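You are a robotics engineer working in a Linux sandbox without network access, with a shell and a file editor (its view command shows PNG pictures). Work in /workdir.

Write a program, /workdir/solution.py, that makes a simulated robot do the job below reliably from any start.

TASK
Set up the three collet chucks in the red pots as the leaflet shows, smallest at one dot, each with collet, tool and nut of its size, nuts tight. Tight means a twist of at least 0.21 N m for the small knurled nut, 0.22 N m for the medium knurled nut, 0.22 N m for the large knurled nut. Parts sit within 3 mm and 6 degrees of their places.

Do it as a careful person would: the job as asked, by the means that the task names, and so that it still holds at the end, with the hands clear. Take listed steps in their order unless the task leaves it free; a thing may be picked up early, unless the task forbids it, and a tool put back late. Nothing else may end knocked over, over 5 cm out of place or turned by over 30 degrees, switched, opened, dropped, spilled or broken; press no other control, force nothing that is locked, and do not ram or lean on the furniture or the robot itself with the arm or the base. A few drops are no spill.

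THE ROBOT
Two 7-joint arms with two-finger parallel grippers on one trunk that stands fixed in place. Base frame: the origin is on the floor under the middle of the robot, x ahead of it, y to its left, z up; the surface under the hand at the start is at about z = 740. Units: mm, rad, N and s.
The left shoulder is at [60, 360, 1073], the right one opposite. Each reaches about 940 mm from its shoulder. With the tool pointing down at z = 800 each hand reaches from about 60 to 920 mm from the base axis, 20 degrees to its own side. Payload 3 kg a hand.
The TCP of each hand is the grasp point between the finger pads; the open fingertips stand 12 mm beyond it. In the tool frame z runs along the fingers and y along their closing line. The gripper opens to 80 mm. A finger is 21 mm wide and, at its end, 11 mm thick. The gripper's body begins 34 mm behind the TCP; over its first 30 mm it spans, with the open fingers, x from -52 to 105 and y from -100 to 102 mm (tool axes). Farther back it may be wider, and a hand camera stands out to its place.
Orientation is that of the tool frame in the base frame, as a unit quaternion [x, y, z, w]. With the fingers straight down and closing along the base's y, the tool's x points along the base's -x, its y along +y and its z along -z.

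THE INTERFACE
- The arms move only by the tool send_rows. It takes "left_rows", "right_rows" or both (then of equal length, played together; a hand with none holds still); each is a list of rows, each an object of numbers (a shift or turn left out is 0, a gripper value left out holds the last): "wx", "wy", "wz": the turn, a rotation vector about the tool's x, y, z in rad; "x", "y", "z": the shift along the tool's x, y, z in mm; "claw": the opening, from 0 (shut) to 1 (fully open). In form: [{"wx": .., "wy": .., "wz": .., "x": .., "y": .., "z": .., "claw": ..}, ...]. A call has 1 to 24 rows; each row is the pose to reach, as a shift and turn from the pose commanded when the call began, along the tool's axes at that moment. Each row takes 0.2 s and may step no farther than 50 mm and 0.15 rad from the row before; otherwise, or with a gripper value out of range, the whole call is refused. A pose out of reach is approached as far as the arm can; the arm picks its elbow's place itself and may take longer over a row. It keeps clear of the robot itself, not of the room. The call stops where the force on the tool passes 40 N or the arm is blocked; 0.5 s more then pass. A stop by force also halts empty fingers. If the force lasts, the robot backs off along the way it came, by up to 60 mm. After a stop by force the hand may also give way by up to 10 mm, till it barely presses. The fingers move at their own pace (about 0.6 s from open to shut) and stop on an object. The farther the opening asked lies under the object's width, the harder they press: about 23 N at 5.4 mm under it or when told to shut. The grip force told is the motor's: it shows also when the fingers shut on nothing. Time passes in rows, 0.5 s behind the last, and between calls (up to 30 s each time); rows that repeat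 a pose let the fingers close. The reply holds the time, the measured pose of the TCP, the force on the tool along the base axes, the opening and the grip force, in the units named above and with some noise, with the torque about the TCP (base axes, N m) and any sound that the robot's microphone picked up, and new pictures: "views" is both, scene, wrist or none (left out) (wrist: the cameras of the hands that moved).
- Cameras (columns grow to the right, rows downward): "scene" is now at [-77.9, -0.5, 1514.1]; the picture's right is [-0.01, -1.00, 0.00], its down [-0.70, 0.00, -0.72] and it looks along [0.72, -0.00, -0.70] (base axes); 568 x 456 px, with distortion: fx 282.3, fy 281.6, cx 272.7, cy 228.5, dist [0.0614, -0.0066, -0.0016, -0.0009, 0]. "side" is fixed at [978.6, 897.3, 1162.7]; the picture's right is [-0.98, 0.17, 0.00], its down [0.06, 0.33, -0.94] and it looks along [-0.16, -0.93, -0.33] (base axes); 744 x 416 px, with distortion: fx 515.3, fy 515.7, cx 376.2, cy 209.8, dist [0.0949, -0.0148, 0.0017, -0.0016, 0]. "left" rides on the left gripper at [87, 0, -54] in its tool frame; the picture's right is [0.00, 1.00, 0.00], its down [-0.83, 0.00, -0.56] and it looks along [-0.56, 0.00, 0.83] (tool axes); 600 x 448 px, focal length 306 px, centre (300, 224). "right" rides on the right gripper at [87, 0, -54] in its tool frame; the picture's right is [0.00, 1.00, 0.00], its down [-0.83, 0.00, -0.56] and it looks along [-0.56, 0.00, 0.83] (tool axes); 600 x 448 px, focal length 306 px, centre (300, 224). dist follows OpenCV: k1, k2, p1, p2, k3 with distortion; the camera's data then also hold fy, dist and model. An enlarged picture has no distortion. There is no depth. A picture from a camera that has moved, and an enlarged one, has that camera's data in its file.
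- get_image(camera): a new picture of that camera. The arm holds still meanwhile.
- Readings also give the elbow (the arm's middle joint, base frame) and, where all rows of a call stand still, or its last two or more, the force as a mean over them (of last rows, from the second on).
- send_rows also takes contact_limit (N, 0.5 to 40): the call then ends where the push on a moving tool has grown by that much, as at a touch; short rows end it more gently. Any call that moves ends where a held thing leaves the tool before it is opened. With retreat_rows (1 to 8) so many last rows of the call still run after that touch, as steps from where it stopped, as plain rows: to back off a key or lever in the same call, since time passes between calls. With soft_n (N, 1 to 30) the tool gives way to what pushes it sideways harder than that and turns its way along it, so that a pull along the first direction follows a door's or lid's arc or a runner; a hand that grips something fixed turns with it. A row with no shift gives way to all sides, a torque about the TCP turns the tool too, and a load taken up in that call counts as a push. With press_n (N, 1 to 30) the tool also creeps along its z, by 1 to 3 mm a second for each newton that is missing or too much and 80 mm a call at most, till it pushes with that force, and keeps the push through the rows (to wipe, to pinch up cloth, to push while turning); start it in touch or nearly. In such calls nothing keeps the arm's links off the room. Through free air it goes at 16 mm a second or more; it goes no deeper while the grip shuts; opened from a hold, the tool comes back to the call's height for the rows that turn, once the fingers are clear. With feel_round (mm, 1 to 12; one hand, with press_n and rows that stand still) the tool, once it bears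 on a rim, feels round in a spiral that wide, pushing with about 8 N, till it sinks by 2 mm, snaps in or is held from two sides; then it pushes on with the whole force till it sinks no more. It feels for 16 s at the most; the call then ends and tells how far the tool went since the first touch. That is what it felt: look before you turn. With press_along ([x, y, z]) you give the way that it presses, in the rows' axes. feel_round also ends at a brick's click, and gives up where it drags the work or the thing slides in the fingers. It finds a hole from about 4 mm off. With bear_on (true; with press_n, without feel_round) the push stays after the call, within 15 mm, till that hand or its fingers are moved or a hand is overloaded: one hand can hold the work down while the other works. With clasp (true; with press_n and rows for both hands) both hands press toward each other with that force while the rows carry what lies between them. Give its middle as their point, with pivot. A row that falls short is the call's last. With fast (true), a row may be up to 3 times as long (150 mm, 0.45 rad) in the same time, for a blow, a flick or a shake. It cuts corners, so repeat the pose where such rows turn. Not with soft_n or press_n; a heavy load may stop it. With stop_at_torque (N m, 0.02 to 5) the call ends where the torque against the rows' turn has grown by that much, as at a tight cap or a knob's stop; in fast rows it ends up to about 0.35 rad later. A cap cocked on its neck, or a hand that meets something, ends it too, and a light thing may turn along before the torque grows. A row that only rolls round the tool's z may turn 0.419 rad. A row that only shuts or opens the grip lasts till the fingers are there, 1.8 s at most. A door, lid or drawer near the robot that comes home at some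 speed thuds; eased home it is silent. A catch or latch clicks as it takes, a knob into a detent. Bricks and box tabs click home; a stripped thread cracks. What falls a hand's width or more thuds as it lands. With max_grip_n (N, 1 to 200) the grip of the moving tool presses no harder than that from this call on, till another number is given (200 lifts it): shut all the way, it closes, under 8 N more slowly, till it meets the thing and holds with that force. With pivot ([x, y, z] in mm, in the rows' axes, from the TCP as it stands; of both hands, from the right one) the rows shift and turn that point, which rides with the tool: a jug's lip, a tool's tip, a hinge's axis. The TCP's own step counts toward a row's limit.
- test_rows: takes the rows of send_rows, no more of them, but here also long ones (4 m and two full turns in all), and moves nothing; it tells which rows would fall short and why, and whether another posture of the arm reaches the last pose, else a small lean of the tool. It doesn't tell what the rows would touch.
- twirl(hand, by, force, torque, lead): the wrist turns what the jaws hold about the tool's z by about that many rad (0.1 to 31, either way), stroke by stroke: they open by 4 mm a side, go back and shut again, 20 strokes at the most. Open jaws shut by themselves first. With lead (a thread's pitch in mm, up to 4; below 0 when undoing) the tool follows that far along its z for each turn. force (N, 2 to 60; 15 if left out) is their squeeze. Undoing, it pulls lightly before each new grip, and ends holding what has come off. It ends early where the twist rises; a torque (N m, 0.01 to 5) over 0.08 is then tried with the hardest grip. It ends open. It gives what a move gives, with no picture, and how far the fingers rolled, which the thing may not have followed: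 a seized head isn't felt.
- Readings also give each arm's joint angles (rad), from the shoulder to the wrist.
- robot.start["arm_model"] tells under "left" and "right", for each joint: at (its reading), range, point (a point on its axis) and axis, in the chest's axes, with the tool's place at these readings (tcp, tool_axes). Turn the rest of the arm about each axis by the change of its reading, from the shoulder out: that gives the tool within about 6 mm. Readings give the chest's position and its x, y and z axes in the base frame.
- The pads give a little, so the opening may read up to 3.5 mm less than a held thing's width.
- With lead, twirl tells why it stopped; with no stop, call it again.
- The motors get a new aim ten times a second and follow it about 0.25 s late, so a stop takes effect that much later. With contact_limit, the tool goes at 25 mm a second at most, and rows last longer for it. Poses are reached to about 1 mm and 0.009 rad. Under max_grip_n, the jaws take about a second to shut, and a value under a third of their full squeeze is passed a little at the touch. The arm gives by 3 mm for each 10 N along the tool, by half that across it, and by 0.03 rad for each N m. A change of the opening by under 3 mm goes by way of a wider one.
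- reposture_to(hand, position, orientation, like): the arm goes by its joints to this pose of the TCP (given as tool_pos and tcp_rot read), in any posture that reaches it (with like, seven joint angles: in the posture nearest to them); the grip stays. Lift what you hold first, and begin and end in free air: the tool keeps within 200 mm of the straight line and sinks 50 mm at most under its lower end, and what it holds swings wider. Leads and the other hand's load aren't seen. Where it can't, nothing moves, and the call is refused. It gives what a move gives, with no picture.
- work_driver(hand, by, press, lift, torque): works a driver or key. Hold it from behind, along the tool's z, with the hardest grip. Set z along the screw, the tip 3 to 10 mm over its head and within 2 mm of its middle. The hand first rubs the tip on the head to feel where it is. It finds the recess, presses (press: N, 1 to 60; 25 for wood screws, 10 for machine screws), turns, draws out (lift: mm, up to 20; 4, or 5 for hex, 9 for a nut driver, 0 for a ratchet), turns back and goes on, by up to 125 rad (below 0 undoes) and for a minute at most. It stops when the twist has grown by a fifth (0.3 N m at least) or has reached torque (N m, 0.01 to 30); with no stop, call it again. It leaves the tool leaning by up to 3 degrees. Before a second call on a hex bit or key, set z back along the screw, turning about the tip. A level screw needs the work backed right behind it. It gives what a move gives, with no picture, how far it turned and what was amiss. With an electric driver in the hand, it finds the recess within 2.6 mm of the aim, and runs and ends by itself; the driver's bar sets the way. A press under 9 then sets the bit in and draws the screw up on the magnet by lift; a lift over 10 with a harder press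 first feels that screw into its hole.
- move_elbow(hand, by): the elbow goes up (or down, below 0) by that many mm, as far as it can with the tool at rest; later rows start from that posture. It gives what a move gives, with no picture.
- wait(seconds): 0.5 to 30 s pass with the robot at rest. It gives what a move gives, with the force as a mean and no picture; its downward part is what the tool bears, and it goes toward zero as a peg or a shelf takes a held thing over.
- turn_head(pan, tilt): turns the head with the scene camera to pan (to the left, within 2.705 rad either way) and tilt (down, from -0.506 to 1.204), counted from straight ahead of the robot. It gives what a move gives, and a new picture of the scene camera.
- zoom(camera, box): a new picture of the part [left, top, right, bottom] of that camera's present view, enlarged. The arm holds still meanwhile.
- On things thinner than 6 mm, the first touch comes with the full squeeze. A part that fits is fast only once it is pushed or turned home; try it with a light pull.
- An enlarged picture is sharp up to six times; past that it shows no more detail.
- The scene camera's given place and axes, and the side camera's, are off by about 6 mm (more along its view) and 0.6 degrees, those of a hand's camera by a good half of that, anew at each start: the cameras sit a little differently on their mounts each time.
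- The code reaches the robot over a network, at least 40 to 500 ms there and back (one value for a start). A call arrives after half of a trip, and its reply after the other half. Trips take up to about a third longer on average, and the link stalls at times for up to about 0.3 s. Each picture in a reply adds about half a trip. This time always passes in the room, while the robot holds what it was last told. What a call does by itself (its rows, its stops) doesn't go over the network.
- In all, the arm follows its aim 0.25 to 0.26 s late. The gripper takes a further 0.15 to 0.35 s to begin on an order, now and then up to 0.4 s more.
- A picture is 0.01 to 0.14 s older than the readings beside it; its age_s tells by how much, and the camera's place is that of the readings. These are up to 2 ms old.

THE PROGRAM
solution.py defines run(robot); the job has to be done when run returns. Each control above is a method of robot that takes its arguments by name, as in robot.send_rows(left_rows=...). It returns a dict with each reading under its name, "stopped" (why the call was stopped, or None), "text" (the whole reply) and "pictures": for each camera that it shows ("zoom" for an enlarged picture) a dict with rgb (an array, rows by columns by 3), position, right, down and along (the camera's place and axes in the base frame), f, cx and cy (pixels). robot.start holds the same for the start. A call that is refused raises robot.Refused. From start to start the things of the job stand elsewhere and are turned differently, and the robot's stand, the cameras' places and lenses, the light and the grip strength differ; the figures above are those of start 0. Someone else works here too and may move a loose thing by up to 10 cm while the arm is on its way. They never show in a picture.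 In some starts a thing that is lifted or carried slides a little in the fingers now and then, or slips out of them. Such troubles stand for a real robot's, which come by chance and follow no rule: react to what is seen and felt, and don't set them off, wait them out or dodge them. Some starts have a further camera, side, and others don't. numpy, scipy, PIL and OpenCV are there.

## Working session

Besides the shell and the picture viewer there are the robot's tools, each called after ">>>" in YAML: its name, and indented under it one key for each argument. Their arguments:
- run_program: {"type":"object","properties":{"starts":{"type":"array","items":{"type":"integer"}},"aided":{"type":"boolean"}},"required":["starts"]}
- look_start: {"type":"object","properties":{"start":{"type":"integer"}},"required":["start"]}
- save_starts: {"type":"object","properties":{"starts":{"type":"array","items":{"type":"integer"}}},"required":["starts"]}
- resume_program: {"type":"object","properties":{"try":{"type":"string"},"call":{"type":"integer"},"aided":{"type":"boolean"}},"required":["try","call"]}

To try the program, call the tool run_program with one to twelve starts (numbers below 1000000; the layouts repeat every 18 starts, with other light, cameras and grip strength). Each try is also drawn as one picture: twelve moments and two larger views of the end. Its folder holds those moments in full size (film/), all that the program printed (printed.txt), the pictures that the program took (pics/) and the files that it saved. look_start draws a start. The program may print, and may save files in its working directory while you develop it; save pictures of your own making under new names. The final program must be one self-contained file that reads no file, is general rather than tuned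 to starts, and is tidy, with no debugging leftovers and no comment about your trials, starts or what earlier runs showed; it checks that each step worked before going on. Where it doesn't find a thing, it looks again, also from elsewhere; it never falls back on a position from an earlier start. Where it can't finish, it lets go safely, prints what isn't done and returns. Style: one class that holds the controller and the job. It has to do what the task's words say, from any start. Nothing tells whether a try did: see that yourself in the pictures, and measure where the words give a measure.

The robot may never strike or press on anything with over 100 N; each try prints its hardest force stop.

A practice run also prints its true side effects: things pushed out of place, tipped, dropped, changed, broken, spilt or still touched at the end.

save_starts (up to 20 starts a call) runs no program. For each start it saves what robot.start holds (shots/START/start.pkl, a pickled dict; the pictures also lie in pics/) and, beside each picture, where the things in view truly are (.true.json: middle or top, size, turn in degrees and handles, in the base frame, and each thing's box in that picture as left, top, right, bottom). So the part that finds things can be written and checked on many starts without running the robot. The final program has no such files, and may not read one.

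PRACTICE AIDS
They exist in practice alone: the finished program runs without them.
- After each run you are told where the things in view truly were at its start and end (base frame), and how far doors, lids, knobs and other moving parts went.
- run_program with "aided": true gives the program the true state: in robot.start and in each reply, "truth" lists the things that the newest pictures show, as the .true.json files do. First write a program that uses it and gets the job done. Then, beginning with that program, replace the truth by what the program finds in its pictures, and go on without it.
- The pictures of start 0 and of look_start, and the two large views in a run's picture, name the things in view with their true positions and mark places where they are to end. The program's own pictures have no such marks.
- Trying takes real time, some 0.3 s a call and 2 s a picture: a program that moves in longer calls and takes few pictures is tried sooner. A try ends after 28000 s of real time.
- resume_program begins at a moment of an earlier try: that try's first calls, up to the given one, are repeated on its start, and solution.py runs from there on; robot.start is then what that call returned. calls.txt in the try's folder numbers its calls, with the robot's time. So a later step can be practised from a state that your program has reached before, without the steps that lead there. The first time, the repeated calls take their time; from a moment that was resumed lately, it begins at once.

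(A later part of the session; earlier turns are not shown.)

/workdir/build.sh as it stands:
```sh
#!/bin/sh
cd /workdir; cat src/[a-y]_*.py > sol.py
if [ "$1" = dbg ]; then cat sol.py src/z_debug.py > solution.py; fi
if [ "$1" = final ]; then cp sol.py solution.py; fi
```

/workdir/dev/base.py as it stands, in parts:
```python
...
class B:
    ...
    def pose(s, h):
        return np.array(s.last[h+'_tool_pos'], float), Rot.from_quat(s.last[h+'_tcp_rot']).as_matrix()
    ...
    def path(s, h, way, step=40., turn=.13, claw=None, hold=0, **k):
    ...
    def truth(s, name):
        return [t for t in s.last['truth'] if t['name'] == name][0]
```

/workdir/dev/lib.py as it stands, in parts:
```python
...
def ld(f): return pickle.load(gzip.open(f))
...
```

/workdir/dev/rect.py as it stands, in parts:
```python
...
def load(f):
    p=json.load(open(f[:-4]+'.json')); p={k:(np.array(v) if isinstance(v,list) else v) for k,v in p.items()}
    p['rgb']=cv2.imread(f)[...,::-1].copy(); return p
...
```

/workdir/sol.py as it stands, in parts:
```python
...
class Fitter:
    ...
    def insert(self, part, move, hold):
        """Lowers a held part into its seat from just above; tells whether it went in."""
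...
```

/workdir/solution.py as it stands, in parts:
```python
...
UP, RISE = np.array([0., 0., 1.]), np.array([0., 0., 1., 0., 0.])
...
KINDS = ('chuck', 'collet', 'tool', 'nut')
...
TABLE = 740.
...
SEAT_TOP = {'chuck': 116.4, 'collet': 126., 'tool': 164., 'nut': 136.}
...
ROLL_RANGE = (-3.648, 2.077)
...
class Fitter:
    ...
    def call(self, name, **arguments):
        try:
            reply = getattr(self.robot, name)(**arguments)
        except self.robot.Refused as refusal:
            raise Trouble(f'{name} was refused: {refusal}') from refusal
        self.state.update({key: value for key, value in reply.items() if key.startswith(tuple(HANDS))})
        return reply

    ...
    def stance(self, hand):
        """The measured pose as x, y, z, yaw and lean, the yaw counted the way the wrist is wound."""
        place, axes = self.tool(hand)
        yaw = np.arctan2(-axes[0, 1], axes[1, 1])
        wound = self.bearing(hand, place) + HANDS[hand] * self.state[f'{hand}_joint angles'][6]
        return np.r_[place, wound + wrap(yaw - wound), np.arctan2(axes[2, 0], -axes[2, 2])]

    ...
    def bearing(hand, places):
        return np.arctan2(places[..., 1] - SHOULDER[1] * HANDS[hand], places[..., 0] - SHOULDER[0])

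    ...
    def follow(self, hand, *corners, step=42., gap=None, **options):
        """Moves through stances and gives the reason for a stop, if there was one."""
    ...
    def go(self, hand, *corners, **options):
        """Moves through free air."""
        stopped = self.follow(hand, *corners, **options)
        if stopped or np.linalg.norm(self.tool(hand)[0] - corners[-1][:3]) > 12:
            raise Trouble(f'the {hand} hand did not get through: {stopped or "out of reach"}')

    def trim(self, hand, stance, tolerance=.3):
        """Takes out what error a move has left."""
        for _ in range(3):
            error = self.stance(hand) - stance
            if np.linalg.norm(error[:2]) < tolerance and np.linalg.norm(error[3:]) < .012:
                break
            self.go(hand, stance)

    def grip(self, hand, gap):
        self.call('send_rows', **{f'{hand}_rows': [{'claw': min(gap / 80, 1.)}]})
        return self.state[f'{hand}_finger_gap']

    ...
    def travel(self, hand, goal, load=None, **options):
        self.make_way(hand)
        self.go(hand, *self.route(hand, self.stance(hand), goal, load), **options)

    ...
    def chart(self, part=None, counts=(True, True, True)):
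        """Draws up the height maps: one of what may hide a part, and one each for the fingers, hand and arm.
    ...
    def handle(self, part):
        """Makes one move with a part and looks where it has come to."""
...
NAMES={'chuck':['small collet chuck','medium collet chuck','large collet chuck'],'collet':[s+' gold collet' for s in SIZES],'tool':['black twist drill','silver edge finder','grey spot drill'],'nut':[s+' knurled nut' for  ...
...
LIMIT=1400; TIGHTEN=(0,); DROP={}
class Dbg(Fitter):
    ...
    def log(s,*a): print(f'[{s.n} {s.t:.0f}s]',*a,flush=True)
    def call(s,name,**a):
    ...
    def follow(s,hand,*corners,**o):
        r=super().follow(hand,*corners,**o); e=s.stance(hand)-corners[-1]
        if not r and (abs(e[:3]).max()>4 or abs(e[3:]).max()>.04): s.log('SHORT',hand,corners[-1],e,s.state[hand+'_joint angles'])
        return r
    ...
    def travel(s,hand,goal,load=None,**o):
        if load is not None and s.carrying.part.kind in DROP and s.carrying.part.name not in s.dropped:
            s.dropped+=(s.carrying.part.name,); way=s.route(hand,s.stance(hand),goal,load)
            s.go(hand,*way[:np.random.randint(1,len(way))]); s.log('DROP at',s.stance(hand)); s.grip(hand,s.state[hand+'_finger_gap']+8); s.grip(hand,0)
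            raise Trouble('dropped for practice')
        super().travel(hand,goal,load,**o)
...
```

```bash
cd /workdir; cat src/g_job.py src/z_debug.py; cat dev/show.sh dev/lib.py dev/e11.py dev/ed.py
```

```text
    # ---------------------------------------------------------------- handling

    def relative(self, hand, pose):
        place, axes = self.tool(hand)
        return Record(foot=(pose.foot - place) @ axes, axis=pose.axis @ axes)

    def absolute(self, hand, hold):
        place, axes = self.tool(hand)
        return Record(foot=place + axes @ hold.foot, axis=axes @ hold.axis)

    def take(self, part, move):
        """Grips a part, after a last look from just above it, and gives its pose in the hand."""
        hand, width = move.hand, move.grip[1]
        self.chart(part)
        lift = max(-self.headroom(hand, move.take[None], 80., ROOMY)[0], 40.)
        self.travel(hand, move.take + RISE * lift, gap=80)
        shot = self.shoot(hand, self.middle(part), part.shape.length * .55 + 22)
        seen = self.polish(shot[1:2], part.shape, part.pose, 4 * np.eye(6)[:2], (4., 2.))
        seen = self.polish(shot[2:], part.shape, seen, 4 * np.eye(6)[:2], (1.6, 1.))
        shift = seen.foot - part.pose.foot
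        if seen.match < .6 * part.pose.match or np.linalg.norm(shift) > 2:
            raise Trouble(f'the {part.name} is no longer where it was')
        stance = move.take + np.r_[shift, 0, 0] / 2
        self.go(hand, stance + RISE * lift, gap=move.open)
        self.trim(hand, stance + RISE * lift, 1.)
        if self.follow(hand, stance + RISE * 3, step=5., contact_limit=6):
            raise Trouble(f'the hand met something beside the {part.name}')
        self.follow(hand, stance, contact_limit=4)
        if self.tool(hand)[0][2] > stance[2] + 2.5:
            raise Trouble(f'the hand did not get down to the {part.name}')
        self.carrying = Record(part=part, hand=hand, back=stance, load=None)
        gap = self.grip(hand, 0)
        if not width - 4.2 < gap < width + 1.5:
            raise Trouble(f'the fingers closed to {gap} mm on the {part.name}')
        hold = self.relative(hand, Record(foot=part.pose.foot + shift / 2, axis=part.pose.axis))
        hold.foot[1] = hold.axis[1] = 0
        self.carrying.load = placed(part.shape.cloud[::12], hold)
        return hold

    def fit_hold(self, shot, part, pose, pads, closing):
        """The best pose for a part that may have slid between the pads or swung about their closing line."""
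        tried, freedom = [], np.zeros((4, 6))
        for angle in np.radians(np.arange(-24, 25, 2)):
            swing = turn(closing * angle)
            swung = Record(foot=pads + swing @ (pose.foot - pads), axis=swing @ pose.axis)
            shifts = np.array([along * swung.axis + aside * np.cross(closing, swung.axis)
                               for along in np.arange(-14, 5.1, 1) for aside in np.arange(-5, 5.1, 1)])
            found, total = self.support(shot[1:2], lambda view: self.outline(view, part.shape, swung), shifts)
            merit = found / total - .003 * np.linalg.norm(shifts, axis=1) - .1 * abs(angle)
            tried.append(Record(foot=swung.foot + shifts[merit.argmax()], axis=swung.axis, merit=merit.max()))
        freedom[:3, :3], freedom[3, 3:] = (pose.axis, closing * .5, np.cross(closing, pose.axis)), closing * .03
        fits = [pose, max(tried, key=lambda pose: pose.merit)]
        for view in shot[1:]:
            fits = [self.polish([view], part.shape, fit, freedom, (1.6, 1.)) for fit in fits]
        return fits[int(fits[1].match > fits[0].match + .03)]

    def check_hold(self, part, move, hold):
        """The pose of a part in the hand: as before, unless the hand's camera shows that it has slid."""
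        hand = move.hand
        if not move.grip[1] - 5 < self.state[f'{hand}_finger_gap']:
            raise Trouble(f'the {part.name} has left the fingers')
        pose = self.absolute(hand, hold)
        shot = self.shoot(hand, pose.foot + pose.axis * part.shape.length / 2, part.shape.length * .45 + 16)
        seen = self.fit_hold(shot, part, pose, pose.foot + pose.axis * move.grip[0], self.tool(hand)[1][:, 1])
        self.note_hold(part, shot, pose, seen)
        slid = np.linalg.norm(seen.foot - pose.foot) > 2.2 or np.linalg.norm(seen.axis - pose.axis) > .035
        return self.relative(hand, seen) if slid and seen.match > SEEN else hold

    def stance_for(self, move, hold):
        """The stance that brings a held part to the move's target, its yaw as planned."""
        yaw, axis = move.put[3], move.target.axis
        lean = wrap(np.arctan2(hold.axis[0], -hold.axis[2]) + np.arctan2(axis @ heading(yaw), axis[2]))
        return np.r_[move.target.foot - attitude(yaw, lean) @ hold.foot, yaw, lean]

    def insert(self, part, move, hold):
        """Lowers a held part into its seat from just above; tells whether it went in."""
        hand, depth = move.hand, ENTRY[part.kind](part.size)
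        for _ in range(3):
            hold = self.check_hold(part, move, hold)
            stance = self.stance_for(move, hold)
            self.go(hand, stance + RISE * (depth + 4))
            self.trim(hand, stance + RISE * (depth + 4))
            self.follow(hand, stance - RISE * 2, step=5., contact_limit=8 if part.kind == 'chuck' else 4)
            if self.tool(hand)[0][2] - stance[2] > 9 and part.kind != 'chuck':
                self.call('send_rows', **{f'{hand}_rows': [{'z': 0.}] * 3}, press_n=6, feel_round=4,
                          press_along=list(-self.tool(hand)[1][2]))
                if self.tool(hand)[0][2] - stance[2] > 3:
                    self.follow(hand, np.r_[self.stance(hand)[:2], stance[2] - 2, stance[3:]], step=5., contact_limit=4)
            if self.tool(hand)[0][2] - stance[2] < 9:
                return True
            self.go(hand, np.r_[self.stance(hand)[:2], stance[2] + depth + 15, stance[3:]], step=10.)
        return False

    def handle(self, part):
        """Makes one move with a part and looks where it has come to."""
        move = self.plan(part)
        hand, to_seat = move.hand, self.at_pot(part, move.target)
        hold = self.take(part, move)
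        self.chart(part, (False, False, False))
        if part.kind == 'chuck' and to_seat and self.at_pot(part) and abs(move.put[4] - move.take[4]) < .02:
            stance = self.stance_for(move, hold)
            self.go(hand, self.stance(hand) + RISE * 3)
            self.go(hand, np.r_[stance[:2], self.tool(hand)[0][2], stance[3:]])
            self.follow(hand, stance - RISE * 2, step=3., contact_limit=8)
        else:
            self.go(hand, self.stance(hand) + RISE * 30, step=10.)
            above = ENTRY[part.kind](part.size) + 20 if to_seat else 30
            self.travel(hand, self.stance_for(move, hold) + RISE * above, self.carrying.load)
            if to_seat:
                if not self.insert(part, move, hold):
                    raise Trouble(f'the {part.name} did not go in')
            else:
                self.follow(hand, self.stance_for(move, self.check_hold(part, move, hold)) - RISE * 2,
                            step=5., contact_limit=4)
        part.pose = Record(foot=move.target.foot, axis=move.target.axis)
        self.let_go(hand, move.release)
        self.look_again(part)

    def let_go(self, hand, gap):
        self.grip(hand, gap)
        self.carrying = None
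        self.go(hand, self.stance(hand) + RISE * 45, step=15.)

    def rise_of(self, part):
        """How far a part in its pot stands above its seat; None if it is elsewhere or awry."""
        if part.pose and part.pose.axis[2] > np.cos(np.radians(5)):
            top, seat = part.pose.foot + part.pose.axis * part.shape.length, self.seat(part)
            if np.linalg.norm(top[:2] - seat.foot[:2]) < 2.5:
                return top[2] - TABLE - SEAT_TOP[part.kind]
        return None

    def twirl(self, hand):
        """Turns the nut between the fingers until it resists, and gives the twist that was reached."""
        for _ in range(4):
            stopped = self.call('twirl', hand=hand, by=31, lead=THREAD_PITCH, torque=TWIST_ASKED)['stopped']
            if stopped:
                told = re.search(r'(\d*\.\d+) N m', stopped)
                return TWIST_ASKED if 'torque asked' in stopped else float(told[1]) if told else 0.
        return 0.

    def tighten(self, part):
        """Screws down a nut that sits on its thread; it is done if it has come down and took the twist."""
        self.chart(part, (False, True, True))
        centre = np.r_[self.seat(part).foot[:2], TABLE + SEAT_TOP['nut'] + 4.5 + min(self.rise_of(part), 0)]
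        hand = min(HANDS, key=lambda hand: np.linalg.norm(centre - SHOULDER * (1, HANDS[hand], 1)))
        start = np.r_[centre, self.bearing(hand, centre) + HANDS[hand] * np.mean(ROLL_RANGE), 0]
        self.travel(hand, start + RISE * 45, gap=part.grips[0][1] + 14)
        self.trim(hand, start + RISE * 45, 1.)
        if self.follow(hand, start, step=5., contact_limit=5):
            raise Trouble(f'the hand met something over the {part.name}')
        self.trim(hand, start)
        twist = self.twirl(hand)
        self.go(hand, self.stance(hand) + RISE * 45, step=15.)
        self.look_again(part)
        rise = self.rise_of(part)
        if rise is None or abs(rise + NUT_TRAVEL) > 1.8 or twist < TWIST_NEEDED[part.size] + .02:
            raise Trouble(f'the {part.name} is not tight')
        part.done = True

    def advance(self, part):
        """Takes the next step with a part whose pose is known."""
        rise = self.rise_of(part)
        if part.kind == 'nut' and rise is not None and rise < 2.5:
            self.tighten(part)
        elif not self.seated(part):
            self.handle(part)
        part.done = part.done or self.seated(part)

    def seated(self, part):
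        rise = self.rise_of(part)
        return part.kind != 'nut' and rise is not None and abs(rise) < 2

    def recover(self):
        """Gets the hands clear after a step went wrong, putting back what is held."""
        if self.carrying:
            part, hand, back = self.carrying.part, self.carrying.hand, self.carrying.back
            if self.state[f'{hand}_finger_gap'] > 2:
                self.chart(part, (False, False, False))
                if np.linalg.norm(self.stance(hand) - back) > 3:
                    self.follow(hand, *self.route(hand, self.stance(hand), back + RISE * 50, self.carrying.load))
                    self.follow(hand, back, step=5., contact_limit=4)
                self.grip(hand, self.state[f'{hand}_finger_gap'] + 10)
            self.carrying = None
        for hand in HANDS:
            if self.tool(hand)[0][2] < TABLE + 200:
                self.follow(hand, self.stance(hand) + RISE * 60, step=15.)

    def set_up(self, kind):
        """Works on the three parts of a kind in turn until each is seen in its place."""
        parts = [part for part in self.parts.values() if part.kind == kind]
        while todo := [part for part in parts if not part.done and part.tries < MOST_TRIES]:
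            part = min(todo, key=lambda part: (bool(part.pose) and not part.doubtful, part.tries))
            try:
                if not part.pose:
                    self.search(kind)
                    part.tries += 0 if part.pose else MOST_TRIES / 3
                elif part.doubtful:
                    self.look_again(part)
                else:
                    self.advance(part)
                    part.tries += .4
                part.doubtful = False
            except Trouble as trouble:
                print(f'{trouble}; trying again')
                part.tries, part.doubtful = part.tries + 1, True
                self.recover()
        if not all(part.done for part in parts):
            raise Trouble(f'not every {kind} could be set up')

    def run(self):
        try:
            self.calibrate()
            for kind in KINDS:
                self.set_up(kind)
        except Trouble as trouble:
            print(f'Giving up: {trouble}')
        try:
            self.recover()
            self.chart()
            for hand in HANDS:
                self.park(hand)
        except Trouble as trouble:
            print(f'Could not park: {trouble}')
        missing = [part.name for part in self.parts.values() if not part.done]
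        print('Not done: ' + ', '.join(missing) if missing else 'All three chucks are set up.')

    def note_hold(self, *a):
        pass


def run(robot):
    Fitter(robot).run()


# ======================================================================= DEBUG (dev only)
import pickle, time, traceback
NAMES={'chuck':['small collet chuck','medium collet chuck','large collet chuck'],'collet':[s+' gold collet' for s in SIZES],'tool':['black twist drill','silver edge finder','grey spot drill'],'nut':[s+' knurled nut' for s in SIZES]}
np.set_printoptions(linewidth=200,suppress=True,precision=2)
LIMIT=1400; TIGHTEN=(0,); DROP={}
class Dbg(Fitter):
    n=0; truth={}; t=0; k=0; calls=None; dropped=()
    def log(s,*a): print(f'[{s.n} {s.t:.0f}s]',*a,flush=True)
    def call(s,name,**a):
        if s.t>LIMIT: raise RuntimeError('time limit')
        s.calls=s.calls or open('log.txt','w',1)
        r=super().call(name,**a); s.n+=1; s.t=r.get('time_s',s.t)
        if r.get('truth'): s.truth={**s.truth,**{t['name']:t for t in r['truth']}}
        h=a.get('hand') or ([k for k in a if k.endswith('_rows')] or ['     '])[0][:-5]
        if name=='test_rows':
            if 'fall short' in r['text']: s.log('TEST',r['text'][:100])
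        elif h:
            print(s.n,f'{s.t:.0f}',name,h,len(a.get(h+'_rows',())),a.get('contact_limit',''),s.stance(h),r[h+'_contact_force'],r[h+'_finger_gap'],r[h+'_grip_force'],r[h+'_joint angles'],r['stopped'] or '',*[l for l in r['text'].split('\n') if 'sound' in l or 'heard' in l],file=s.calls)
            if name=='twirl' or 'feel_round' in a or r['stopped'] and 'as much as was asked' not in r['stopped']:
                s.log('  ',name,str(r['stopped'])[:100],r[h+'_tool_pos'],r[h+'_contact_force'],r[h+'_finger_gap'],r['text'].split('rolled')[-1][:24].replace('\n',' ')*(name=='twirl'))
        return r
    def follow(s,hand,*corners,**o):
        r=super().follow(hand,*corners,**o); e=s.stance(hand)-corners[-1]
        if not r and (abs(e[:3]).max()>4 or abs(e[3:]).max()>.04): s.log('SHORT',hand,corners[-1],e,s.state[hand+'_joint angles'])
        return r
    def err(s,part,pose):
        t=s.truth.get(NAMES[part.kind][part.size]); c=pose.foot+pose.axis*part.shape.length/2
        o=f'{c.round()} t{np.degrees(np.arccos(np.clip(pose.axis[2],-1,1))):.0f} m{getattr(pose,"match",0):.2f}'
        if t: o+=f' E{(c-t["centre"]).round(1)} tt{t["tilt"]}'
        if getattr(pose,'slots',None) is not None: o+=f' sl {np.degrees(pose.slots):.0f}'+(f'/{(t["yaw"]+90)%180:.0f}' if t else '')
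        return o
    def dump(s,tag,**d):
        s.k+=1
        d.update(mount=s.mount,pots=s.pots,holes=s.holes,row=s.row,truth=s.truth,heights=s.heights.astype(np.float16),poses={k:p.pose for k,p in s.parts.items()},
                 firsts={k:p.first for k,p in s.parts.items()},done={k:p.done for k,p in s.parts.items()},state={k:v for k,v in s.state.items() if k.startswith(tuple(HANDS))},spotlist=[dict(vars(p),shape=None) for p in s.spots])
        import gzip; pickle.dump(d,gzip.open(f'd{s.n:04d}_{tag}.pkl.gz','wb',1))
    def pics(s,shots): return [(v[0].hand,{k:x for k,x in v[0].picture.items()},v[0].gap) for v in shots]
    def refine_mounts(s,views):
        if len(views)==12: return super().refine_mounts(views)
        s.dump('calib',views=s.pics([[v] for v in views]),weight=s.mount_weight,ground=s.ground,bench=s.bench,leaflet=s.leaflet)
        super().refine_mounts(views)
    def read_dots(s,v):
        super().read_dots(v); s.log('dots',s.pots.ravel(),np.array(list(s.marks.values())).round().astype(int).reshape(3,3,2).transpose(2,0,1).tolist())
    def mark_changes(s,v):
        s.dump('survey',views=s.pics([[x] for x in v])); super().mark_changes(v)
    def try_spots(s,kind,spots):
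        s.log('spots',kind,' '.join(f'({p.place[0]:.0f},{p.place[1]:.0f}){getattr(p.pose,"merit",0):.0f}' for p in spots),'| true',[s.truth[n]['centre'] for n in NAMES[kind] if n in s.truth]); super().try_spots(kind,spots)
    def inspect(s,spot,parts,lengthwise=None):
        t=time.process_time(); shots,poses=super().inspect(spot,parts,lengthwise)
        s.dump('insp',spot=spot,keys=[(p.kind,p.size) for p in parts],shots=s.pics(shots),fits=poses,lengthwise=lengthwise)
        if len(parts)>1 or poses[0].match<SEEN: s.log('insp',parts[0].kind,spot.round(),' '.join(f'{p.size}:{q.match:.2f}/{q.merit:.0f}' for p,q in zip(parts,poses)),f'cpu {time.process_time()-t:.1f}')
        return shots,poses
    def accept(s,part,pose,shots):
        super().accept(part,pose,shots); s.log(' =',part.name,s.err(part,pose))
    def plan(s,part):
        t=time.process_time(); m=super().plan(part)
        s.log('PLAN',part.name,m.hand,m.grip[0],m.take,m.put,m.open,m.release,f'cost {m.cost:.1f} cpu {time.process_time()-t:.1f}'); return m
    def take(s,part,move):
        h=super().take(part,move); s.log(' took',s.state[move.hand+'_finger_gap'],s.state[move.hand+'_grip_force'],'N'); return h
    def note_hold(s,part,shot,pose,seen):
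        s.dump('hold',key=(part.kind,part.size),shots=s.pics([shot]),fits=[pose,seen],tool=s.tool(shot[0].hand))
        s.log(' hold',s.err(part,pose),'| seen',s.err(part,seen))
    def let_go(s,hand,gap):
        s.log(' let go',s.stance(hand)); super().let_go(hand,gap)
    def tighten(s,part):
        if part.size in TIGHTEN: super().tighten(part)
        else: part.done=True
    def travel(s,hand,goal,load=None,**o):
        if load is not None and s.carrying.part.kind in DROP and s.carrying.part.name not in s.dropped:
            s.dropped+=(s.carrying.part.name,); way=s.route(hand,s.stance(hand),goal,load)
            s.go(hand,*way[:np.random.randint(1,len(way))]); s.log('DROP at',s.stance(hand)); s.grip(hand,s.state[hand+'_finger_gap']+8); s.grip(hand,0)
            raise Trouble('dropped for practice')
        super().travel(hand,goal,load,**o)
def run(robot):
    d=Dbg(robot)
    try: d.run()
    except Exception as e: print(traceback.format_exc() if 'time limit' not in str(e) else 'TIME')
    print(' '*2100); print('END',d.n,d.t,''.join('+' if p.done else '-' for p in d.parts.values()))
#!/bin/sh
# brief log: skips routine lines
grep -v '^ *$' /workdir/runs/$1/printed.txt | grep -v ' dots \| let go\| hold \| took ' | awk '!/ = /||/m0\.[012]/||/t[1-9][0-9]+ m/||/E\[[^]]*[2-9]\.[^]]*\]/' | sed -E 's/ +/ /g; s/ cpu [0-9.]+//' | cut -c1-${2:-170}
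import sys,glob,gzip,pickle,time,types,numpy as np,cv2
sys.path.insert(0,'/workdir'); sys.path.insert(0,'/workdir/dev')
import sol
from sol import *
np.set_printoptions(linewidth=200,suppress=True,precision=2)
NAMES={'chuck':['small collet chuck','medium collet chuck','large collet chuck'],'collet':[s+' gold collet' for s in SIZES],'tool':['black twist drill','silver edge finder','grey spot drill'],'nut':[s+' knurled nut' for s in SIZES]}
def ld(f): return pickle.load(gzip.open(f))
def new():
    return Fitter(types.SimpleNamespace(start={}))
def calib(run):
    d=ld(glob.glob(f'/workdir/runs/{run}/d*_calib.pkl.gz')[0]); F=new()
    F.mount,F.mount_weight=d['mount'],d['weight']
    for k in ('pots','holes','row','ground','bench','leaflet'): setattr(F,k,d[k])
    F.chart()
    return F,[F.view(*v) for v in d['views']],d
def stages(F,h,p,gap,spot):
    depth=(spot-np.array(p['position']))@np.array(p['along'])
    return [F.view(h,p,gap,max(p['f']/depth/q,1)) for q in (.8,1.6,3.4)]
def crop(F,view,shape,pose,half=None,size=320,edges=False,pts=None):
    c=pose.foot+pose.axis*shape.length/2; eye,ax=view.eye,view.axes
    half=half or shape.length*.5+shape.radius*.7
    h=view.f*half/((c-eye)@ax[:,2]); u=F.project(view,c); k=size/(2*h)
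    M=np.array([[k,0,size/2-k*u[0]],[0,k,size/2-k*u[1]]])
    src=view.rgb[...,::-1] if not edges else cv2.cvtColor((np.hypot(view.edges[...,0],view.edges[...,1])*255).clip(0,255).astype(np.uint8),cv2.COLOR_GRAY2BGR)
    im=cv2.warpAffine(np.ascontiguousarray(src),M,(size,size),flags=cv2.INTER_CUBIC)
    if not edges: im=(255*(im/255.)**.7).astype(np.uint8)
    if pts is not False:
        P=F.outline(view,shape,pose)[0] if pts is None else pts
        for q in F.project(view,P)*k+M[:,2]: cv2.circle(im,(int(q[0]*8),int(q[1]*8)),7,(0,255,0) if not edges else (0,0,255),-1,cv2.LINE_AA,3)
    return im
def sheet(ims,cols,f='/workdir/tmp/a.png'):
    ims=list(ims)
    while len(ims)%cols: ims.append(0*ims[0])
    cv2.imwrite(f,np.vstack([np.hstack(ims[i:i+cols]) for i in range(0,len(ims),cols)]))
def ringmap(F,items,rs,zs,shape=None):
    """items: (view,pose). mean edge support of circles (r,z): far half and near half"""
    out=np.zeros((2,len(zs),len(rs))); cnt=np.zeros(2)
    for v,pose in items:
        s=v.eye-pose.foot; t=unit(s-(s@pose.axis)*pose.axis); n=np.cross(pose.axis,t)
        for half,angs in enumerate((np.radians(np.linspace(80,280,30)),np.radians(np.linspace(-80,80,24)))):
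            rad=np.cos(angs)[:,None]*t+np.sin(angs)[:,None]*n; tan=np.cross(pose.axis,rad)
            P=pose.foot+zs[:,None,None,None]*pose.axis+rs[None,:,None,None]*rad
            u=F.project(v,P); d=unit(F.project(v,P+.1*tan)-u); f=F.sample(v.edges,u.reshape(len(zs),-1,2)).reshape(*u.shape[:3],3)
            out[half]+=(f[...,0]*(d[...,1]**2-d[...,0]**2)-f[...,1]*2*d[...,0]*d[...,1]).mean(2); cnt[half]+=1
    return out/cnt[:,None,None]
def ringpeaks(M,rs,zs,least=.2):
    for nm,m in zip(('far','near'),M):
        m=m.astype(np.float32); i,j=np.nonzero((m>=cv2.dilate(m,np.ones((13,7))))&(m>least)); o=np.argsort(-zs[i])
        print('  ',nm,' '.join(f'({rs[b]:.1f},{zs[a]:.1f}){m[a,b]*100:.0f}' for a,b in zip(i[o],j[o])))
def cases(pattern):
    for run in sorted(glob.glob('/workdir/runs/'+pattern)):
        c=ld(glob.glob(run+'/d*_calib.pkl.gz')[0])
        for f in sorted(glob.glob(run+'/d*_insp.pkl.gz')):
            d=ld(f); F=new(); F.mount=d['mount']
            for k in ('ground','bench','leaflet'): setattr(F,k,c[k])
            for k in ('pots','holes','row'): setattr(F,k,d[k])
            for k,p in d['poses'].items(): F.parts[k].pose=p
            d['name']=f[14:-12]; yield F,d
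def getstages(F,d): return list(zip(*[stages(F,*s,d['spot']) for s in d['shots']]))
import os
def recal(run):
    F,V,d=calib(run); F.refine_mounts(V); F.read_dots(V[12:]); pickle.dump((F.mount,F.pots,F.row),open(f'/workdir/tmp/m_{run}.pkl','wb')); return F
_cases=cases
def cases(pattern):
    for F,d in _cases(pattern):
        f=f'/workdir/tmp/m_{d["name"].split("/")[0]}.pkl'
        if os.path.exists(f): F.mount,F.pots,F.row=pickle.load(open(f,'rb'))
        yield F,d
def holds(pattern):
    for run in sorted(glob.glob('/workdir/runs/'+pattern)):
        for f in sorted(glob.glob(run+'/d*_hold.pkl.gz')):
            d=ld(f); F=new(); F.mount=d['mount']; F.heights=d['heights'].astype(np.float32); d['name']=f[14:-12]
            part=F.parts[d['key']]; p=d['fits'][0]
            yield F,d,part,stages(F,*d['shots'][0],p.foot+p.axis*part.shape.length/2)

import glob,gzip
def preload(d,run):
    c=pickle.load(gzip.open(glob.glob(f'/workdir/runs/{run}/d*_calib.pkl.gz')[0])); f=pickle.load(gzip.open(sorted(glob.glob(f'/workdir/runs/{run}/d*_insp.pkl.gz'))[0]))
    for k in ('ground','bench','leaflet'): setattr(d,k,c[k])
    for k in ('pots','holes','row','mount'): setattr(d,k,f[k])
    for key,p in d.parts.items():
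        t=f['truth'][NAMES[key[0]][key[1]]]; p.pose=Record(foot=np.array(t['centre'],float)-UP*p.shape.length/2,axis=UP,match=.3,slots=np.radians(t['yaw']+90) if key[0]=='chuck' else None)
    d.chart()
def run(robot):
    global LIMIT; LIMIT=5000
    d=Dbg(robot); preload(d,'019_start8')
    def look(p): p.pose.match=.3; p.pose.slots=None
    d.look_again=look
    for k in KINDS: d.handle(d.parts[k,0]); d.parts[k,0].done=True
    hand='left'; c=np.r_[d.pots[0],TABLE+SEAT_TOP['nut']+4.5]
    start=np.r_[c,d.bearing(hand,c)+np.mean(ROLL_RANGE),0]
    d.chart(); d.travel(hand,start+RISE*45,gap=42); d.follow(hand,start,step=5.,contact_limit=5); d.trim(hand,start)
    for _ in range(2): print(d.call('twirl',hand=hand,by=31,lead=1.5,torque=.33)['text'][-300:])
    d.log('READY')
    d.go(hand,start-RISE*4); d.grip(hand,0)
    for i in range(8):
        r=d.call('send_rows',left_rows=[{'wz':.05}]*3); print(i,r['left_moment'],r['left_contact_force'],r['left_finger_gap'],r['left_grip_force'])
    d.grip(hand,42)
    print(' '*2100)
def edit(f,*pairs):
    f='/workdir/src/'+f; s=open(f).read()
    for a,b in pairs:
        assert s.count(a)==1,(f,a,s.count(a))
        s=s.replace(a,b)
    open(f,'w').write(s)
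def between(f,a,b,new):
    f='/workdir/src/'+f; s=open(f).read(); i=s.index(a); j=s.index(b,i) if b else len(s)
    open(f,'w').write(s[:i]+new+s[j:])
```

```bash
cd /workdir; for r in runs/019_start*; do echo $r $(grep took $r/printed.txt | awk '{print $(NF-1)}' | tr '\n' ' '); grep twirl $r/printed.txt | cut -c1-200; done; cat runs/020_start8/printed.txt | grep -v '^ *$' | tail -30 | cut -c1-400; ls runs/020_start8; tail -20 runs/020_start8/calls.txt | cut -c1-200
```

```text
runs/019_start0 23.4 23.2 22.8 22.9 23.0
runs/019_start10 22.6 21.7 22.0 22.3 21.9 22.2 21.9 22.0 21.3 22.0 22.4 22.2
[565 966s]    twirl None [619.4, 189.6, 876.3] [-0.6, -0.4, 0.6] 42.3 : 18.85 strokes: 7
[566 1028s]    twirl None [619.4, 190.0, 875.7] [-0.8, -0.7, -0.1] 42.0 : 10.647 strokes: 6
[567 1093s]    twirl None [619.1, 190.2, 876.2] [-0.2, 0.5, -0.4] 42.4 : 17.628 strokes: 7
[568 1154s]    twirl it turns too hard, or the strokes slip, at about 0.22 N m [619.4, 189.7, 876.6] [-0.1, 0.5, -0.8] 42.1 : 10.699 strokes: 6 stop
[593 1261s]    twirl None [618.6, 189.8, 874.7] [0.5, 0.0, 0.5] 42.4 : 18.85 strokes: 7
[594 1325s]    twirl None [618.0, 190.3, 874.8] [0.1, -0.3, 0.3] 42.5 : 15.708 strokes: 6
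[595 1388s]    twirl None [619.0, 190.2, 874.2] [-0.8, -1.1, 0.7] 42.5 : 15.708 strokes: 6
[596 1452s]    twirl None [618.5, 190.3, 873.3] [0.1, -0.3, -0.3] 42.5 : 15.708 strokes: 6
runs/019_start11 42.8 43.2 42.7 42.4 43.0 43.0
runs/019_start13 44.0 44.1
runs/019_start17 25.5 25.3 25.1
runs/019_start2 36.8 36.8 37.0 36.3 37.2 36.6 36.9 36.6 37.0 37.1 37.1 37.0 37.3 36.4
[766 1365s]    twirl None [620.4, 40.0, 876.6] [-0.5, 0.0, 0.5] 42.4 : 17.977 strokes: 7
[767 1423s]    twirl the twist at the wrist rose to the torque asked for [620.7, 40.1, 874.0] [0.3, -0.2, 0.4] 42.9 : 7.889 strokes: 6 stopp
runs/019_start3 34.0 33.7 33.4 34.3 33.9 33.9 34.3 33.7 34.0 33.8 34.3 34.4
[710 1376s]    twirl None [619.6, 89.6, 875.9] [0.7, 0.0, 0.2] 42.2 : 18.85 strokes: 7
[711 1431s]    twirl the twist at the wrist rose to the torque asked for [618.9, 89.7, 875.0] [-0.7, -0.8, -0.1] 43.1 : 6.545 strokes: 6 stopp
runs/019_start5 29.5 30.3 30.1 30.0 29.6 30.0 30.0 29.7 30.9 29.9 30.0 30.1 29.7
[577 1011s]    twirl None [619.7, 139.5, 877.8] [-0.2, -0.2, -0.3] 42.2 : 18.85 strokes: 7
[578 1063s]    twirl it turns too hard, or the strokes slip, at about 0.30 N m [619.1, 139.8, 877.2] [-0.3, 0.5, 1.0] 42.9 : 7.889 strokes: 5 stopp
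runs/019_start6 21.3 20.8 20.4 21.0 20.7 21.2 21.3 20.6
runs/019_start7 44.2 44.2 44.2 44.2 43.7 43.7 44.3 43.5 44.5 44.5 44.2 43.8 43.9
[587 1086s]    twirl None [619.1, 90.3, 878.0] [0.0, -0.2, 0.3] 42.5 : 18.85 strokes: 7
[588 1146s]    twirl the twist at the wrist rose to the torque asked for [619.5, 89.7, 876.1] [-0.2, 0.5, 1.2] 42.9 : 7.889 strokes: 6 stopp
runs/019_start8 30.6 29.9 30.1 30.4 30.0
runs/019_start9 21.2 20.6 20.9 21.1 21.9 21.2 20.7 20.8 20.6 21.0 20.8 20.6 21.4 21.1
[76 126s]  hold [572. 240. 935.] t0 m0.00 E[-0.2  0.   0.6] tt0 | seen [573. 240. 934.] t0 m0.36 E[ 0.6 -0.5  0.3] tt0
[81 134s]  let go [570.7  239.5  877.5   -0.52  -0.  ]
[89 210s]    twirl None [570.3, 240.2, 876.4] [-0.1, -0.5, 0.3] 42.4 : 18.85 strokes: 7
3.8
right_grip_force: 0.1
right_joint angles: [-0.332, -0.714, -0.164, 2.695, -0.112, 1.152, -1.011]
right_elbow: [-83.7, -325.2, 1364.3]
chest position: [0.2, -0.0, 1073.1]
chest axes: [[1.0, 0.0, 0.0], [0.0, 1.0, 0.0], [0.0, 0.0, 1.0]]
head pan, tilt: [0.08, 0.859]
fingers rolled: 18.85
strokes: 7
[90 271s]    twirl it turns too hard, or the strokes slip, at about 0.26 N m [569.5, 240.1, 874.8] [-0.4, 0.8, 0.7] 42.8 : 9.791 strokes: 6 stopp
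64, 2.695, -0.112, 1.152, -1.011]
right_elbow: [-80.0, -325.3, 1366.4]
chest position: [0.2, -0.0, 1073.1]
chest axes: [[1.0, 0.0, 0.0], [0.0, 1.0, 0.0], [0.0, 0.0, 1.0]]
head pan, tilt: [0.08, 0.859]
fingers rolled: 9.791
strokes: 6
stopped: it turns too hard, or the strokes slip, at about 0.26 N m
[90 271s] READY
0 [-0.06, -0.02, 0.12] [-0.5, -2.3, -0.5] 27.2 30.6
1 [0.03, 0.04, 0.12] [-2.8, -2.2, 0.2] 27.2 30.1
2 [-0.03, 0.05, 0.17] [-2.3, -2.0, 0.4] 26.8 29.9
3 [0.1, -0.04, 0.1] [-0.2, 2.2, -2.5] 26.8 29.8
4 [-0.02, 0.06, 0.18] [-0.5, 0.0, -3.1] 26.8 30.5
5 [-0.01, 0.01, 0.17] [0.5, -0.6, -0.6] 26.9 30.1
6 [0.02, 0.05, 0.16] [0.7, 0.8, -3.0] 26.9 30.0
7 [-0.01, 0.09, 0.1] [-1.2, -1.3, -1.6] 26.9 29.7
calls.txt
d0014_hold.pkl.gz
d0033_hold.pkl.gz
d0054_hold.pkl.gz
d0076_hold.pkl.gz
film
film.png
log.txt
pics
printed.txt
solution.py
82 135.4 s send_rows
83 136.7 s send_rows
84 138.8 s send_rows
85 141.5 s send_rows
86 142.4 s send_rows
87 143.4 s send_rows
88 144.3 s send_rows
89 210.2 s twirl
90 271.2 s twirl
91 273.9 s send_rows
92 276.2 s send_rows
93 277.6 s send_rows
94 278.9 s send_rows
95 280.2 s send_rows
96 282.3 s send_rows
97 283.6 s send_rows
98 284.9 s send_rows
99 286.2 s send_rows
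100 287.5 s send_rows
101 289.4 s send_rows
```

```bash
cd /workdir; python3 - <<'E'
import sys; sys.path.insert(0,'dev')
from lib import *
for f in sorted(glob.glob('runs/019_start10/d*_insp.pkl.gz'))[-3:]:
    d=ld(f); print(f, d['truth']['small knurled nut'])
s=pickle.load(open('shots/10/start.pkl','rb')); print(s.keys()); print(s['text'][:1500])
E
grep -n "twirl" runs/019_start10/log.txt | cut -c1-250; tail -8 runs/019_start10/printed.txt | cut -c1-200 | grep -v '^ *$'
```

```text
runs/019_start10/d0558_insp.pkl.gz {'name': 'small knurled nut', 'centre': [620.0, 189.0, 865.0], 'size': [28.0, 28.0, 22.0], 'yaw': 172.0, 'tilt': 0, 'foot_top_z': [854.0, 876.0]}
runs/019_start10/d0579_insp.pkl.gz {'name': 'small knurled nut', 'centre': [620.0, 190.0, 859.0], 'size': [28.0, 28.0, 22.0], 'yaw': 160.0, 'tilt': 0, 'foot_top_z': [848.0, 870.0]}
runs/019_start10/d0588_insp.pkl.gz {'name': 'small knurled nut', 'centre': [620.0, 190.0, 859.0], 'size': [28.0, 28.0, 22.0], 'yaw': 160.0, 'tilt': 0, 'foot_top_z': [848.0, 870.0]}
dict_keys(['stopped', 'text', 'time_s', 'left_tool_pos', 'left_tcp_rot', 'left_contact_force', 'left_moment', 'left_finger_gap', 'left_grip_force', 'left_joint angles', 'left_elbow', 'right_tool_pos', 'right_tcp_rot', 'right_contact_force', 'right_moment', 'right_finger_gap', 'right_grip_force', 'right_joint angles', 'right_elbow', 'chest position', 'chest axes', 'head pan, tilt', 'pictures', 'arm_model'])
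time_s: 0.0
left_tool_pos: [486.7, 277.1, 1096.3]
left_tcp_rot: [0.0, 1.0, 0.0, 0.0]
left_contact_force: [-0.2, 0.3, 0.3]
left_moment: [-0.01, 0.02, 0.0]
left_finger_gap: 80.0
left_grip_force: 0.0
left_joint angles: [0.07, -0.365, 0.112, 2.386, 0.044, 1.117, 0.155]
left_elbow: [23.9, 353.3, 1398.3]
right_tool_pos: [499.8, -157.0, 1095.7]
right_tcp_rot: [0.0, 1.0, 0.0, 0.0]
right_contact_force: [1.2, -0.8, 0.8]
right_moment: [0.0, 0.04, -0.01]
right_finger_gap: 79.8
right_grip_force: 0.0
right_joint angles: [0.311, -0.208, 0.115, 2.238, 0.026, 1.11, 0.412]
right_elbow: [71.4, -343.3, 1399.3]
chest position: [0.1, -0.1, 1073.1]
chest axes: [[1.0, -0.0002, 0.0], [0.0002, 1.0, 0.0], [0.0, 0.0, 1.0]]
head pan, tilt: [0.04, 0.829]
309:565 966 twirl left 0  [619.4  189.6  876.3   -4.24  -0.  ] [-0.6, -0.4, 0.6] 42.3 0.0 [-0.435, 0.518, 0.749, 2.073, -0.536, 0.738, -3.583] 
310:566 1028 twirl left 0  [619.4  190.   875.7   -2.33   0.01] [-0.8, -0.7, -0.1] 42.0 0.0 [-0.157, 0.428, 0.457, 2.091, -0.307, 0.679, -1.827] 
311:567 1093 twirl left 0  [619.1  190.2  876.2   -4.25   0.  ] [-0.2, 0.5, -0.4] 42.4 0.1 [-0.497, 0.55, 0.813, 2.07, -0.588, 0.757, -3.56] 
312:568 1154 twirl left 0  [619.4  189.7  876.6   -3.07   0.02] [-0.1, 0.5, -0.8] 42.1 0.0 [-0.295, 0.461, 0.6, 2.089, -0.431, 0.695, -2.478] it turns too hard, or the strokes slip, at about 0.22 N m
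325:593 1261 twirl left 0  [618.6  189.8  874.7   -4.23   0.02] [0.5, 0.0, 0.5] 42.4 0.0 [-0.538, 0.571, 0.852, 2.077, -0.627, 0.75, -3.517] 
326:594 1325 twirl left 0  [618.   190.3  874.8   -4.23   0.02] [0.1, -0.3, 0.3] 42.5 0.0 [-0.524, 0.557, 0.836, 2.086, -0.618, 0.733, -3.524] 
327:595 1388 twirl left 0  [619.   190.2  874.2   -4.24   0.01] [-0.8, -1.1, 0.7] 42.5 0.1 [-0.515, 0.559, 0.827, 2.079, -0.62, 0.74, -3.529] 
328:596 1452 twirl left 0  [618.5  190.3  873.3   -4.24   0.01] [0.1, -0.3, -0.3] 42.5 0.0 [-0.508, 0.557, 0.822, 2.08, -0.623, 0.738, -3.527] 
[588 1183s]  = small nut [620. 190. 859.] t0 m0.43 E[-0.2 -0.   0.4] tt0
[593 1261s]    twirl None [618.6, 189.8, 874.7] [0.5, 0.0, 0.5] 42.4 : 18.85 strokes: 7
[594 1325s]    twirl None [618.0, 190.3, 874.8] [0.1, -0.3, 0.3] 42.5 : 15.708 strokes: 6
[595 1388s]    twirl None [619.0, 190.2, 874.2] [-0.8, -1.1, 0.7] 42.5 : 15.708 strokes: 6
[596 1452s]    twirl None [618.5, 190.3, 873.3] [0.1, -0.3, -0.3] 42.5 : 15.708 strokes: 6
TIME
END 596 1451.6 +++++++++-++
```

```bash
cd /workdir; cat > dev/pre.py <<'E'

import glob,gzip
def preload(d,run=None):
    if run is None:
        for r in sorted(glob.glob('/workdir/shots/*/start.pkl')):
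            if np.allclose(pickle.load(open(r,'rb'))['left_tool_pos'],d.state['left_tool_pos'],atol=1): run='019_start'+r.split('/')[-2]; break
    c=pickle.load(gzip.open(glob.glob(f'/workdir/runs/{run}/d*_calib.pkl.gz')[0])); f=pickle.load(gzip.open(sorted(glob.glob(f'/workdir/runs/{run}/d*_insp.pkl.gz'))[0]))
    for k in ('ground','bench','leaflet'): setattr(d,k,c[k])
    for k in ('pots','holes','row','mount'): setattr(d,k,f[k])
    for key,p in d.parts.items():
        t=f['truth'][NAMES[key[0]][key[1]]]; p.pose=Record(foot=np.array(t['centre'],float)-UP*p.shape.length/2,axis=UP,match=.3,slots=np.radians(t['yaw']+90) if key[0]=='chuck' else None)
    d.chart()
E
cat > dev/e12.py <<'E'
def run(robot):
    global LIMIT; LIMIT=5000
    d=Dbg(robot); preload(d)
    def look(p): p.pose.match=.3; p.pose.slots=None
    d.look_again=look
    for k in KINDS: d.handle(d.parts[k,0]); d.parts[k,0].done=True
    hand='left'; c=np.r_[d.pots[0],TABLE+SEAT_TOP['nut']+4.5]
    start=np.r_[c,d.bearing(hand,c)+np.mean(ROLL_RANGE),0]
    d.chart(); d.travel(hand,start+RISE*45,gap=42); d.follow(hand,start,step=5.,contact_limit=5); d.trim(hand,start)
    def yaw():
        d.call('get_image',camera='scene'); t=d.truth['small knurled nut']; return t['yaw'],t['centre'][2],d.truth['small collet chuck']['yaw']
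    print(yaw())
    d.call('twirl',hand=hand,by=18,lead=1.5); print(yaw())
    d.go(hand,start-RISE*4)
    d.call('twirl',hand=hand,by=5,lead=1.5); print(yaw())
    d.log('READY')
    low=start-RISE*6+(0,0,0,1.5,0)
    for T in (.06,.06,.1,.14,.18,.20,.22,.24,.26,.28,.32,.36,.42):
        d.go(hand,low); d.grip(hand,0); y0=d.stance(hand)[3]
        r=d.call('send_rows',left_rows=[{'wz':.1*i} for i in range(1,21)],stop_at_torque=T)
        y1=d.stance(hand)[3]; d.grip(hand,42)
        print(T,r['stopped'],f'rolled {y0-y1:.2f}',r['left_moment'],r['left_contact_force'],r['left_finger_gap'],r['left_grip_force'],yaw())
    print(' '*2100)
E
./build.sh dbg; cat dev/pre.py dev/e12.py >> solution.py
```

```text
(no output)
```

>>> run_program:
  starts: [10,3]
  aided: true

```text
start 10: the program ran to its end; ended at 364 s after 157 calls; force stops 0; side effects: none; picture: runs/021_start10/film.png
truly, at the start (base frame, mm): small collet chuck middle [665.0, 245.0, 791.0], turned -51.0 degrees; small gold collet middle [600.0, -180.0, 759.0], turned -90.0 degrees; black twist drill middle [710.0, -236.0, 778.0], turned -90.0 degrees; medium collet chuck middle [722.0, 106.0, 791.0], turned 53.0 degrees; medium gold collet middle [569.0, -241.0, 756.0], turned -18.0 degrees; silver edge finder middle [710.0, -124.0, 780.0], turned -50.0 degrees; large collet chuck middle [519.0, 242.0, 791.0], turned -124.0 degrees; large gold collet middle [535.0, -74.0, 757.0], turned 174.0 degrees; grey spot drill middle [710.0, -180.0, 781.0], turned -10.0 degrees; small knurled nut middle [507.0, -245.0, 751.0], turned 172.0 degrees; medium knurled nut middle [448.0, 24.0, 751.0], turned 92.0 degrees; large knurled nut middle [453.0, -133.0, 751.0], turned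 -5.0 degrees
truly, at the end (base frame, mm): small collet chuck middle [621.0, 190.0, 805.0], turned -91.0 degrees; small gold collet middle [621.0, 190.0, 852.0], turned -103.0 degrees; black twist drill middle [621.0, 189.0, 871.0], turned -138.0 degrees; medium collet chuck middle [722.0, 106.0, 791.0], turned 53.0 degrees; medium gold collet middle [569.0, -241.0, 756.0], turned -18.0 degrees; silver edge finder middle [710.0, -124.0, 780.0], turned -50.0 degrees; large collet chuck middle [519.0, 242.0, 791.0], turned -124.0 degrees; large gold collet middle [535.0, -74.0, 757.0], turned 174.0 degrees; grey spot drill middle [710.0, -180.0, 781.0], turned -10.0 degrees; small knurled nut middle [621.0, 190.0, 859.0], turned 153.0 degrees; medium knurled nut middle [448.0, 24.0, 751.0], turned 92.0 degrees; large knurled nut middle [453.0, -133.0, 751.0], turned -5.0 degrees; leaflet middle [940.0, 209.0, 873.0], turned -99.0 degrees
 27.3 22.2 (156.0, 859.0, -91.0)
0.28 None rolled 1.99 [-0.02, -0.02, 0.16] [0.2, -0.1, -0.3] 27.1 21.4 (155.0, 859.0, -91.0)
0.32 None rolled 2.00 [0.0, 0.02, 0.14] [-3.6, -0.4, 1.6] 27.1 21.5 (154.0, 859.0, -91.0)
0.36 None rolled 2.00 [-0.01, -0.04, 0.05] [0.0, -0.8, -0.8] 27.5 22.2 (154.0, 859.0, -91.0)
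0.42 None rolled 2.00 [0.01, 0.0, 0.15] [-0.4, 0.1, -0.1] 27.5 21.8 (153.0, 859.0, -91.0)

start 3: the program crashed; ended at 40 s after 22 calls; force stops 0; side effects: none; picture: runs/021_start3/film.png
truly, at the start (base frame, mm): small collet chuck middle [749.0, 29.0, 791.0], turned -92.0 degrees; small gold collet middle [632.0, -239.0, 754.0], turned -29.0 degrees; black twist drill middle [710.0, -336.0, 778.0], turned -90.0 degrees; medium collet chuck middle [801.0, 163.0, 791.0], turned 19.0 degrees; medium gold collet middle [658.0, -335.0, 756.0], turned -157.0 degrees; silver edge finder middle [710.0, -224.0, 780.0], turned -50.0 degrees; large collet chuck middle [576.0, 151.0, 791.0], turned 87.0 degrees; large gold collet middle [719.0, -142.0, 757.0], turned 166.0 degrees; grey spot drill middle [710.0, -280.0, 781.0], turned -10.0 degrees; small knurled nut middle [518.0, -388.0, 751.0], turned -79.0 degrees; medium knurled nut middle [485.0, -61.0, 751.0], turned 178.0 degrees; large knurled nut middle [532.0, -313.0, 751.0], turned -70.0 degrees; leaflet middle [984.0, 31.0, 873.0], turned -94.0 degrees
truly, at the end (base frame, mm): small collet chuck middle [621.0, 90.0, 805.0], turned -90.0 degrees; small gold collet middle [651.0, -300.0, 754.0], turned -29.0 degrees; black twist drill middle [710.0, -336.0, 778.0], turned -90.0 degrees; medium collet chuck middle [801.0, 163.0, 791.0], turned 19.0 degrees; medium gold collet middle [658.0, -335.0, 756.0], turned -157.0 degrees; silver edge finder middle [710.0, -224.0, 780.0], turned -50.0 degrees; large collet chuck middle [576.0, 151.0, 791.0], turned 87.0 degrees; large gold collet middle [719.0, -142.0, 757.0], turned 166.0 degrees; grey spot drill middle [710.0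, -280.0, 781.0], turned -10.0 degrees; small knurled nut middle [518.0, -388.0, 751.0], turned -79.0 degrees; medium knurled nut middle [485.0, -61.0, 751.0], turned 178.0 degrees; large knurled nut middle [532.0, -313.0, 751.0], turned -70.0 degrees; leaflet middle [984.0, 31.0, 873.0], turned -94.0 degrees
[2 4s] PLAN small chuck left 85.0 [749.    29.   828.05  -0.03   0.  ] [620.13  89.9  842.25   0.     0.  ] 38.0 38.0 cost 0.3 cpu 0.7
[9 15s]  took 21.9 33.2 N
[13 20s]  hold [619.  92. 873.] t0 m0.00 E[ 0.   0.6 -1. ] tt0 | seen [620.  91. 873.] t0 m0.39 E[ 0.8  0.5 -1. ] tt0
[15 25s]  let go [620.1   89.5  842.    -0.     0.01]
[19 33s] PLAN small collet right 26.0 [ 632.   -239.    769.5     0.26    0.  ] [620.13  89.9  869.2    0.26   0.  ] 33.0 33.0 cost 1.5 cpu 0.5
Traceback (most recent call last):
  File "solution.py", line 1478, in run
    for k in KINDS: d.handle(d.parts[k,0]); d.parts[k,0].done=True
                    ~~~~~~~~^^^^^^^^^^^^^^
  File "solution.py", line 1246, in handle
    hold = self.take(part, move)
  File "solution.py", line 1441, in take
    h=super().take(part,move); s.log(' took',s.state[move.hand+'_finger_gap'],s.state[move.hand+'_grip_force'],'N'); return h
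  File "solution.py", line 1170, in take
    raise Trouble(f'the {part.name} is no longer where it was')
<run_path>.Trouble: the small collet is no longer where it was
```

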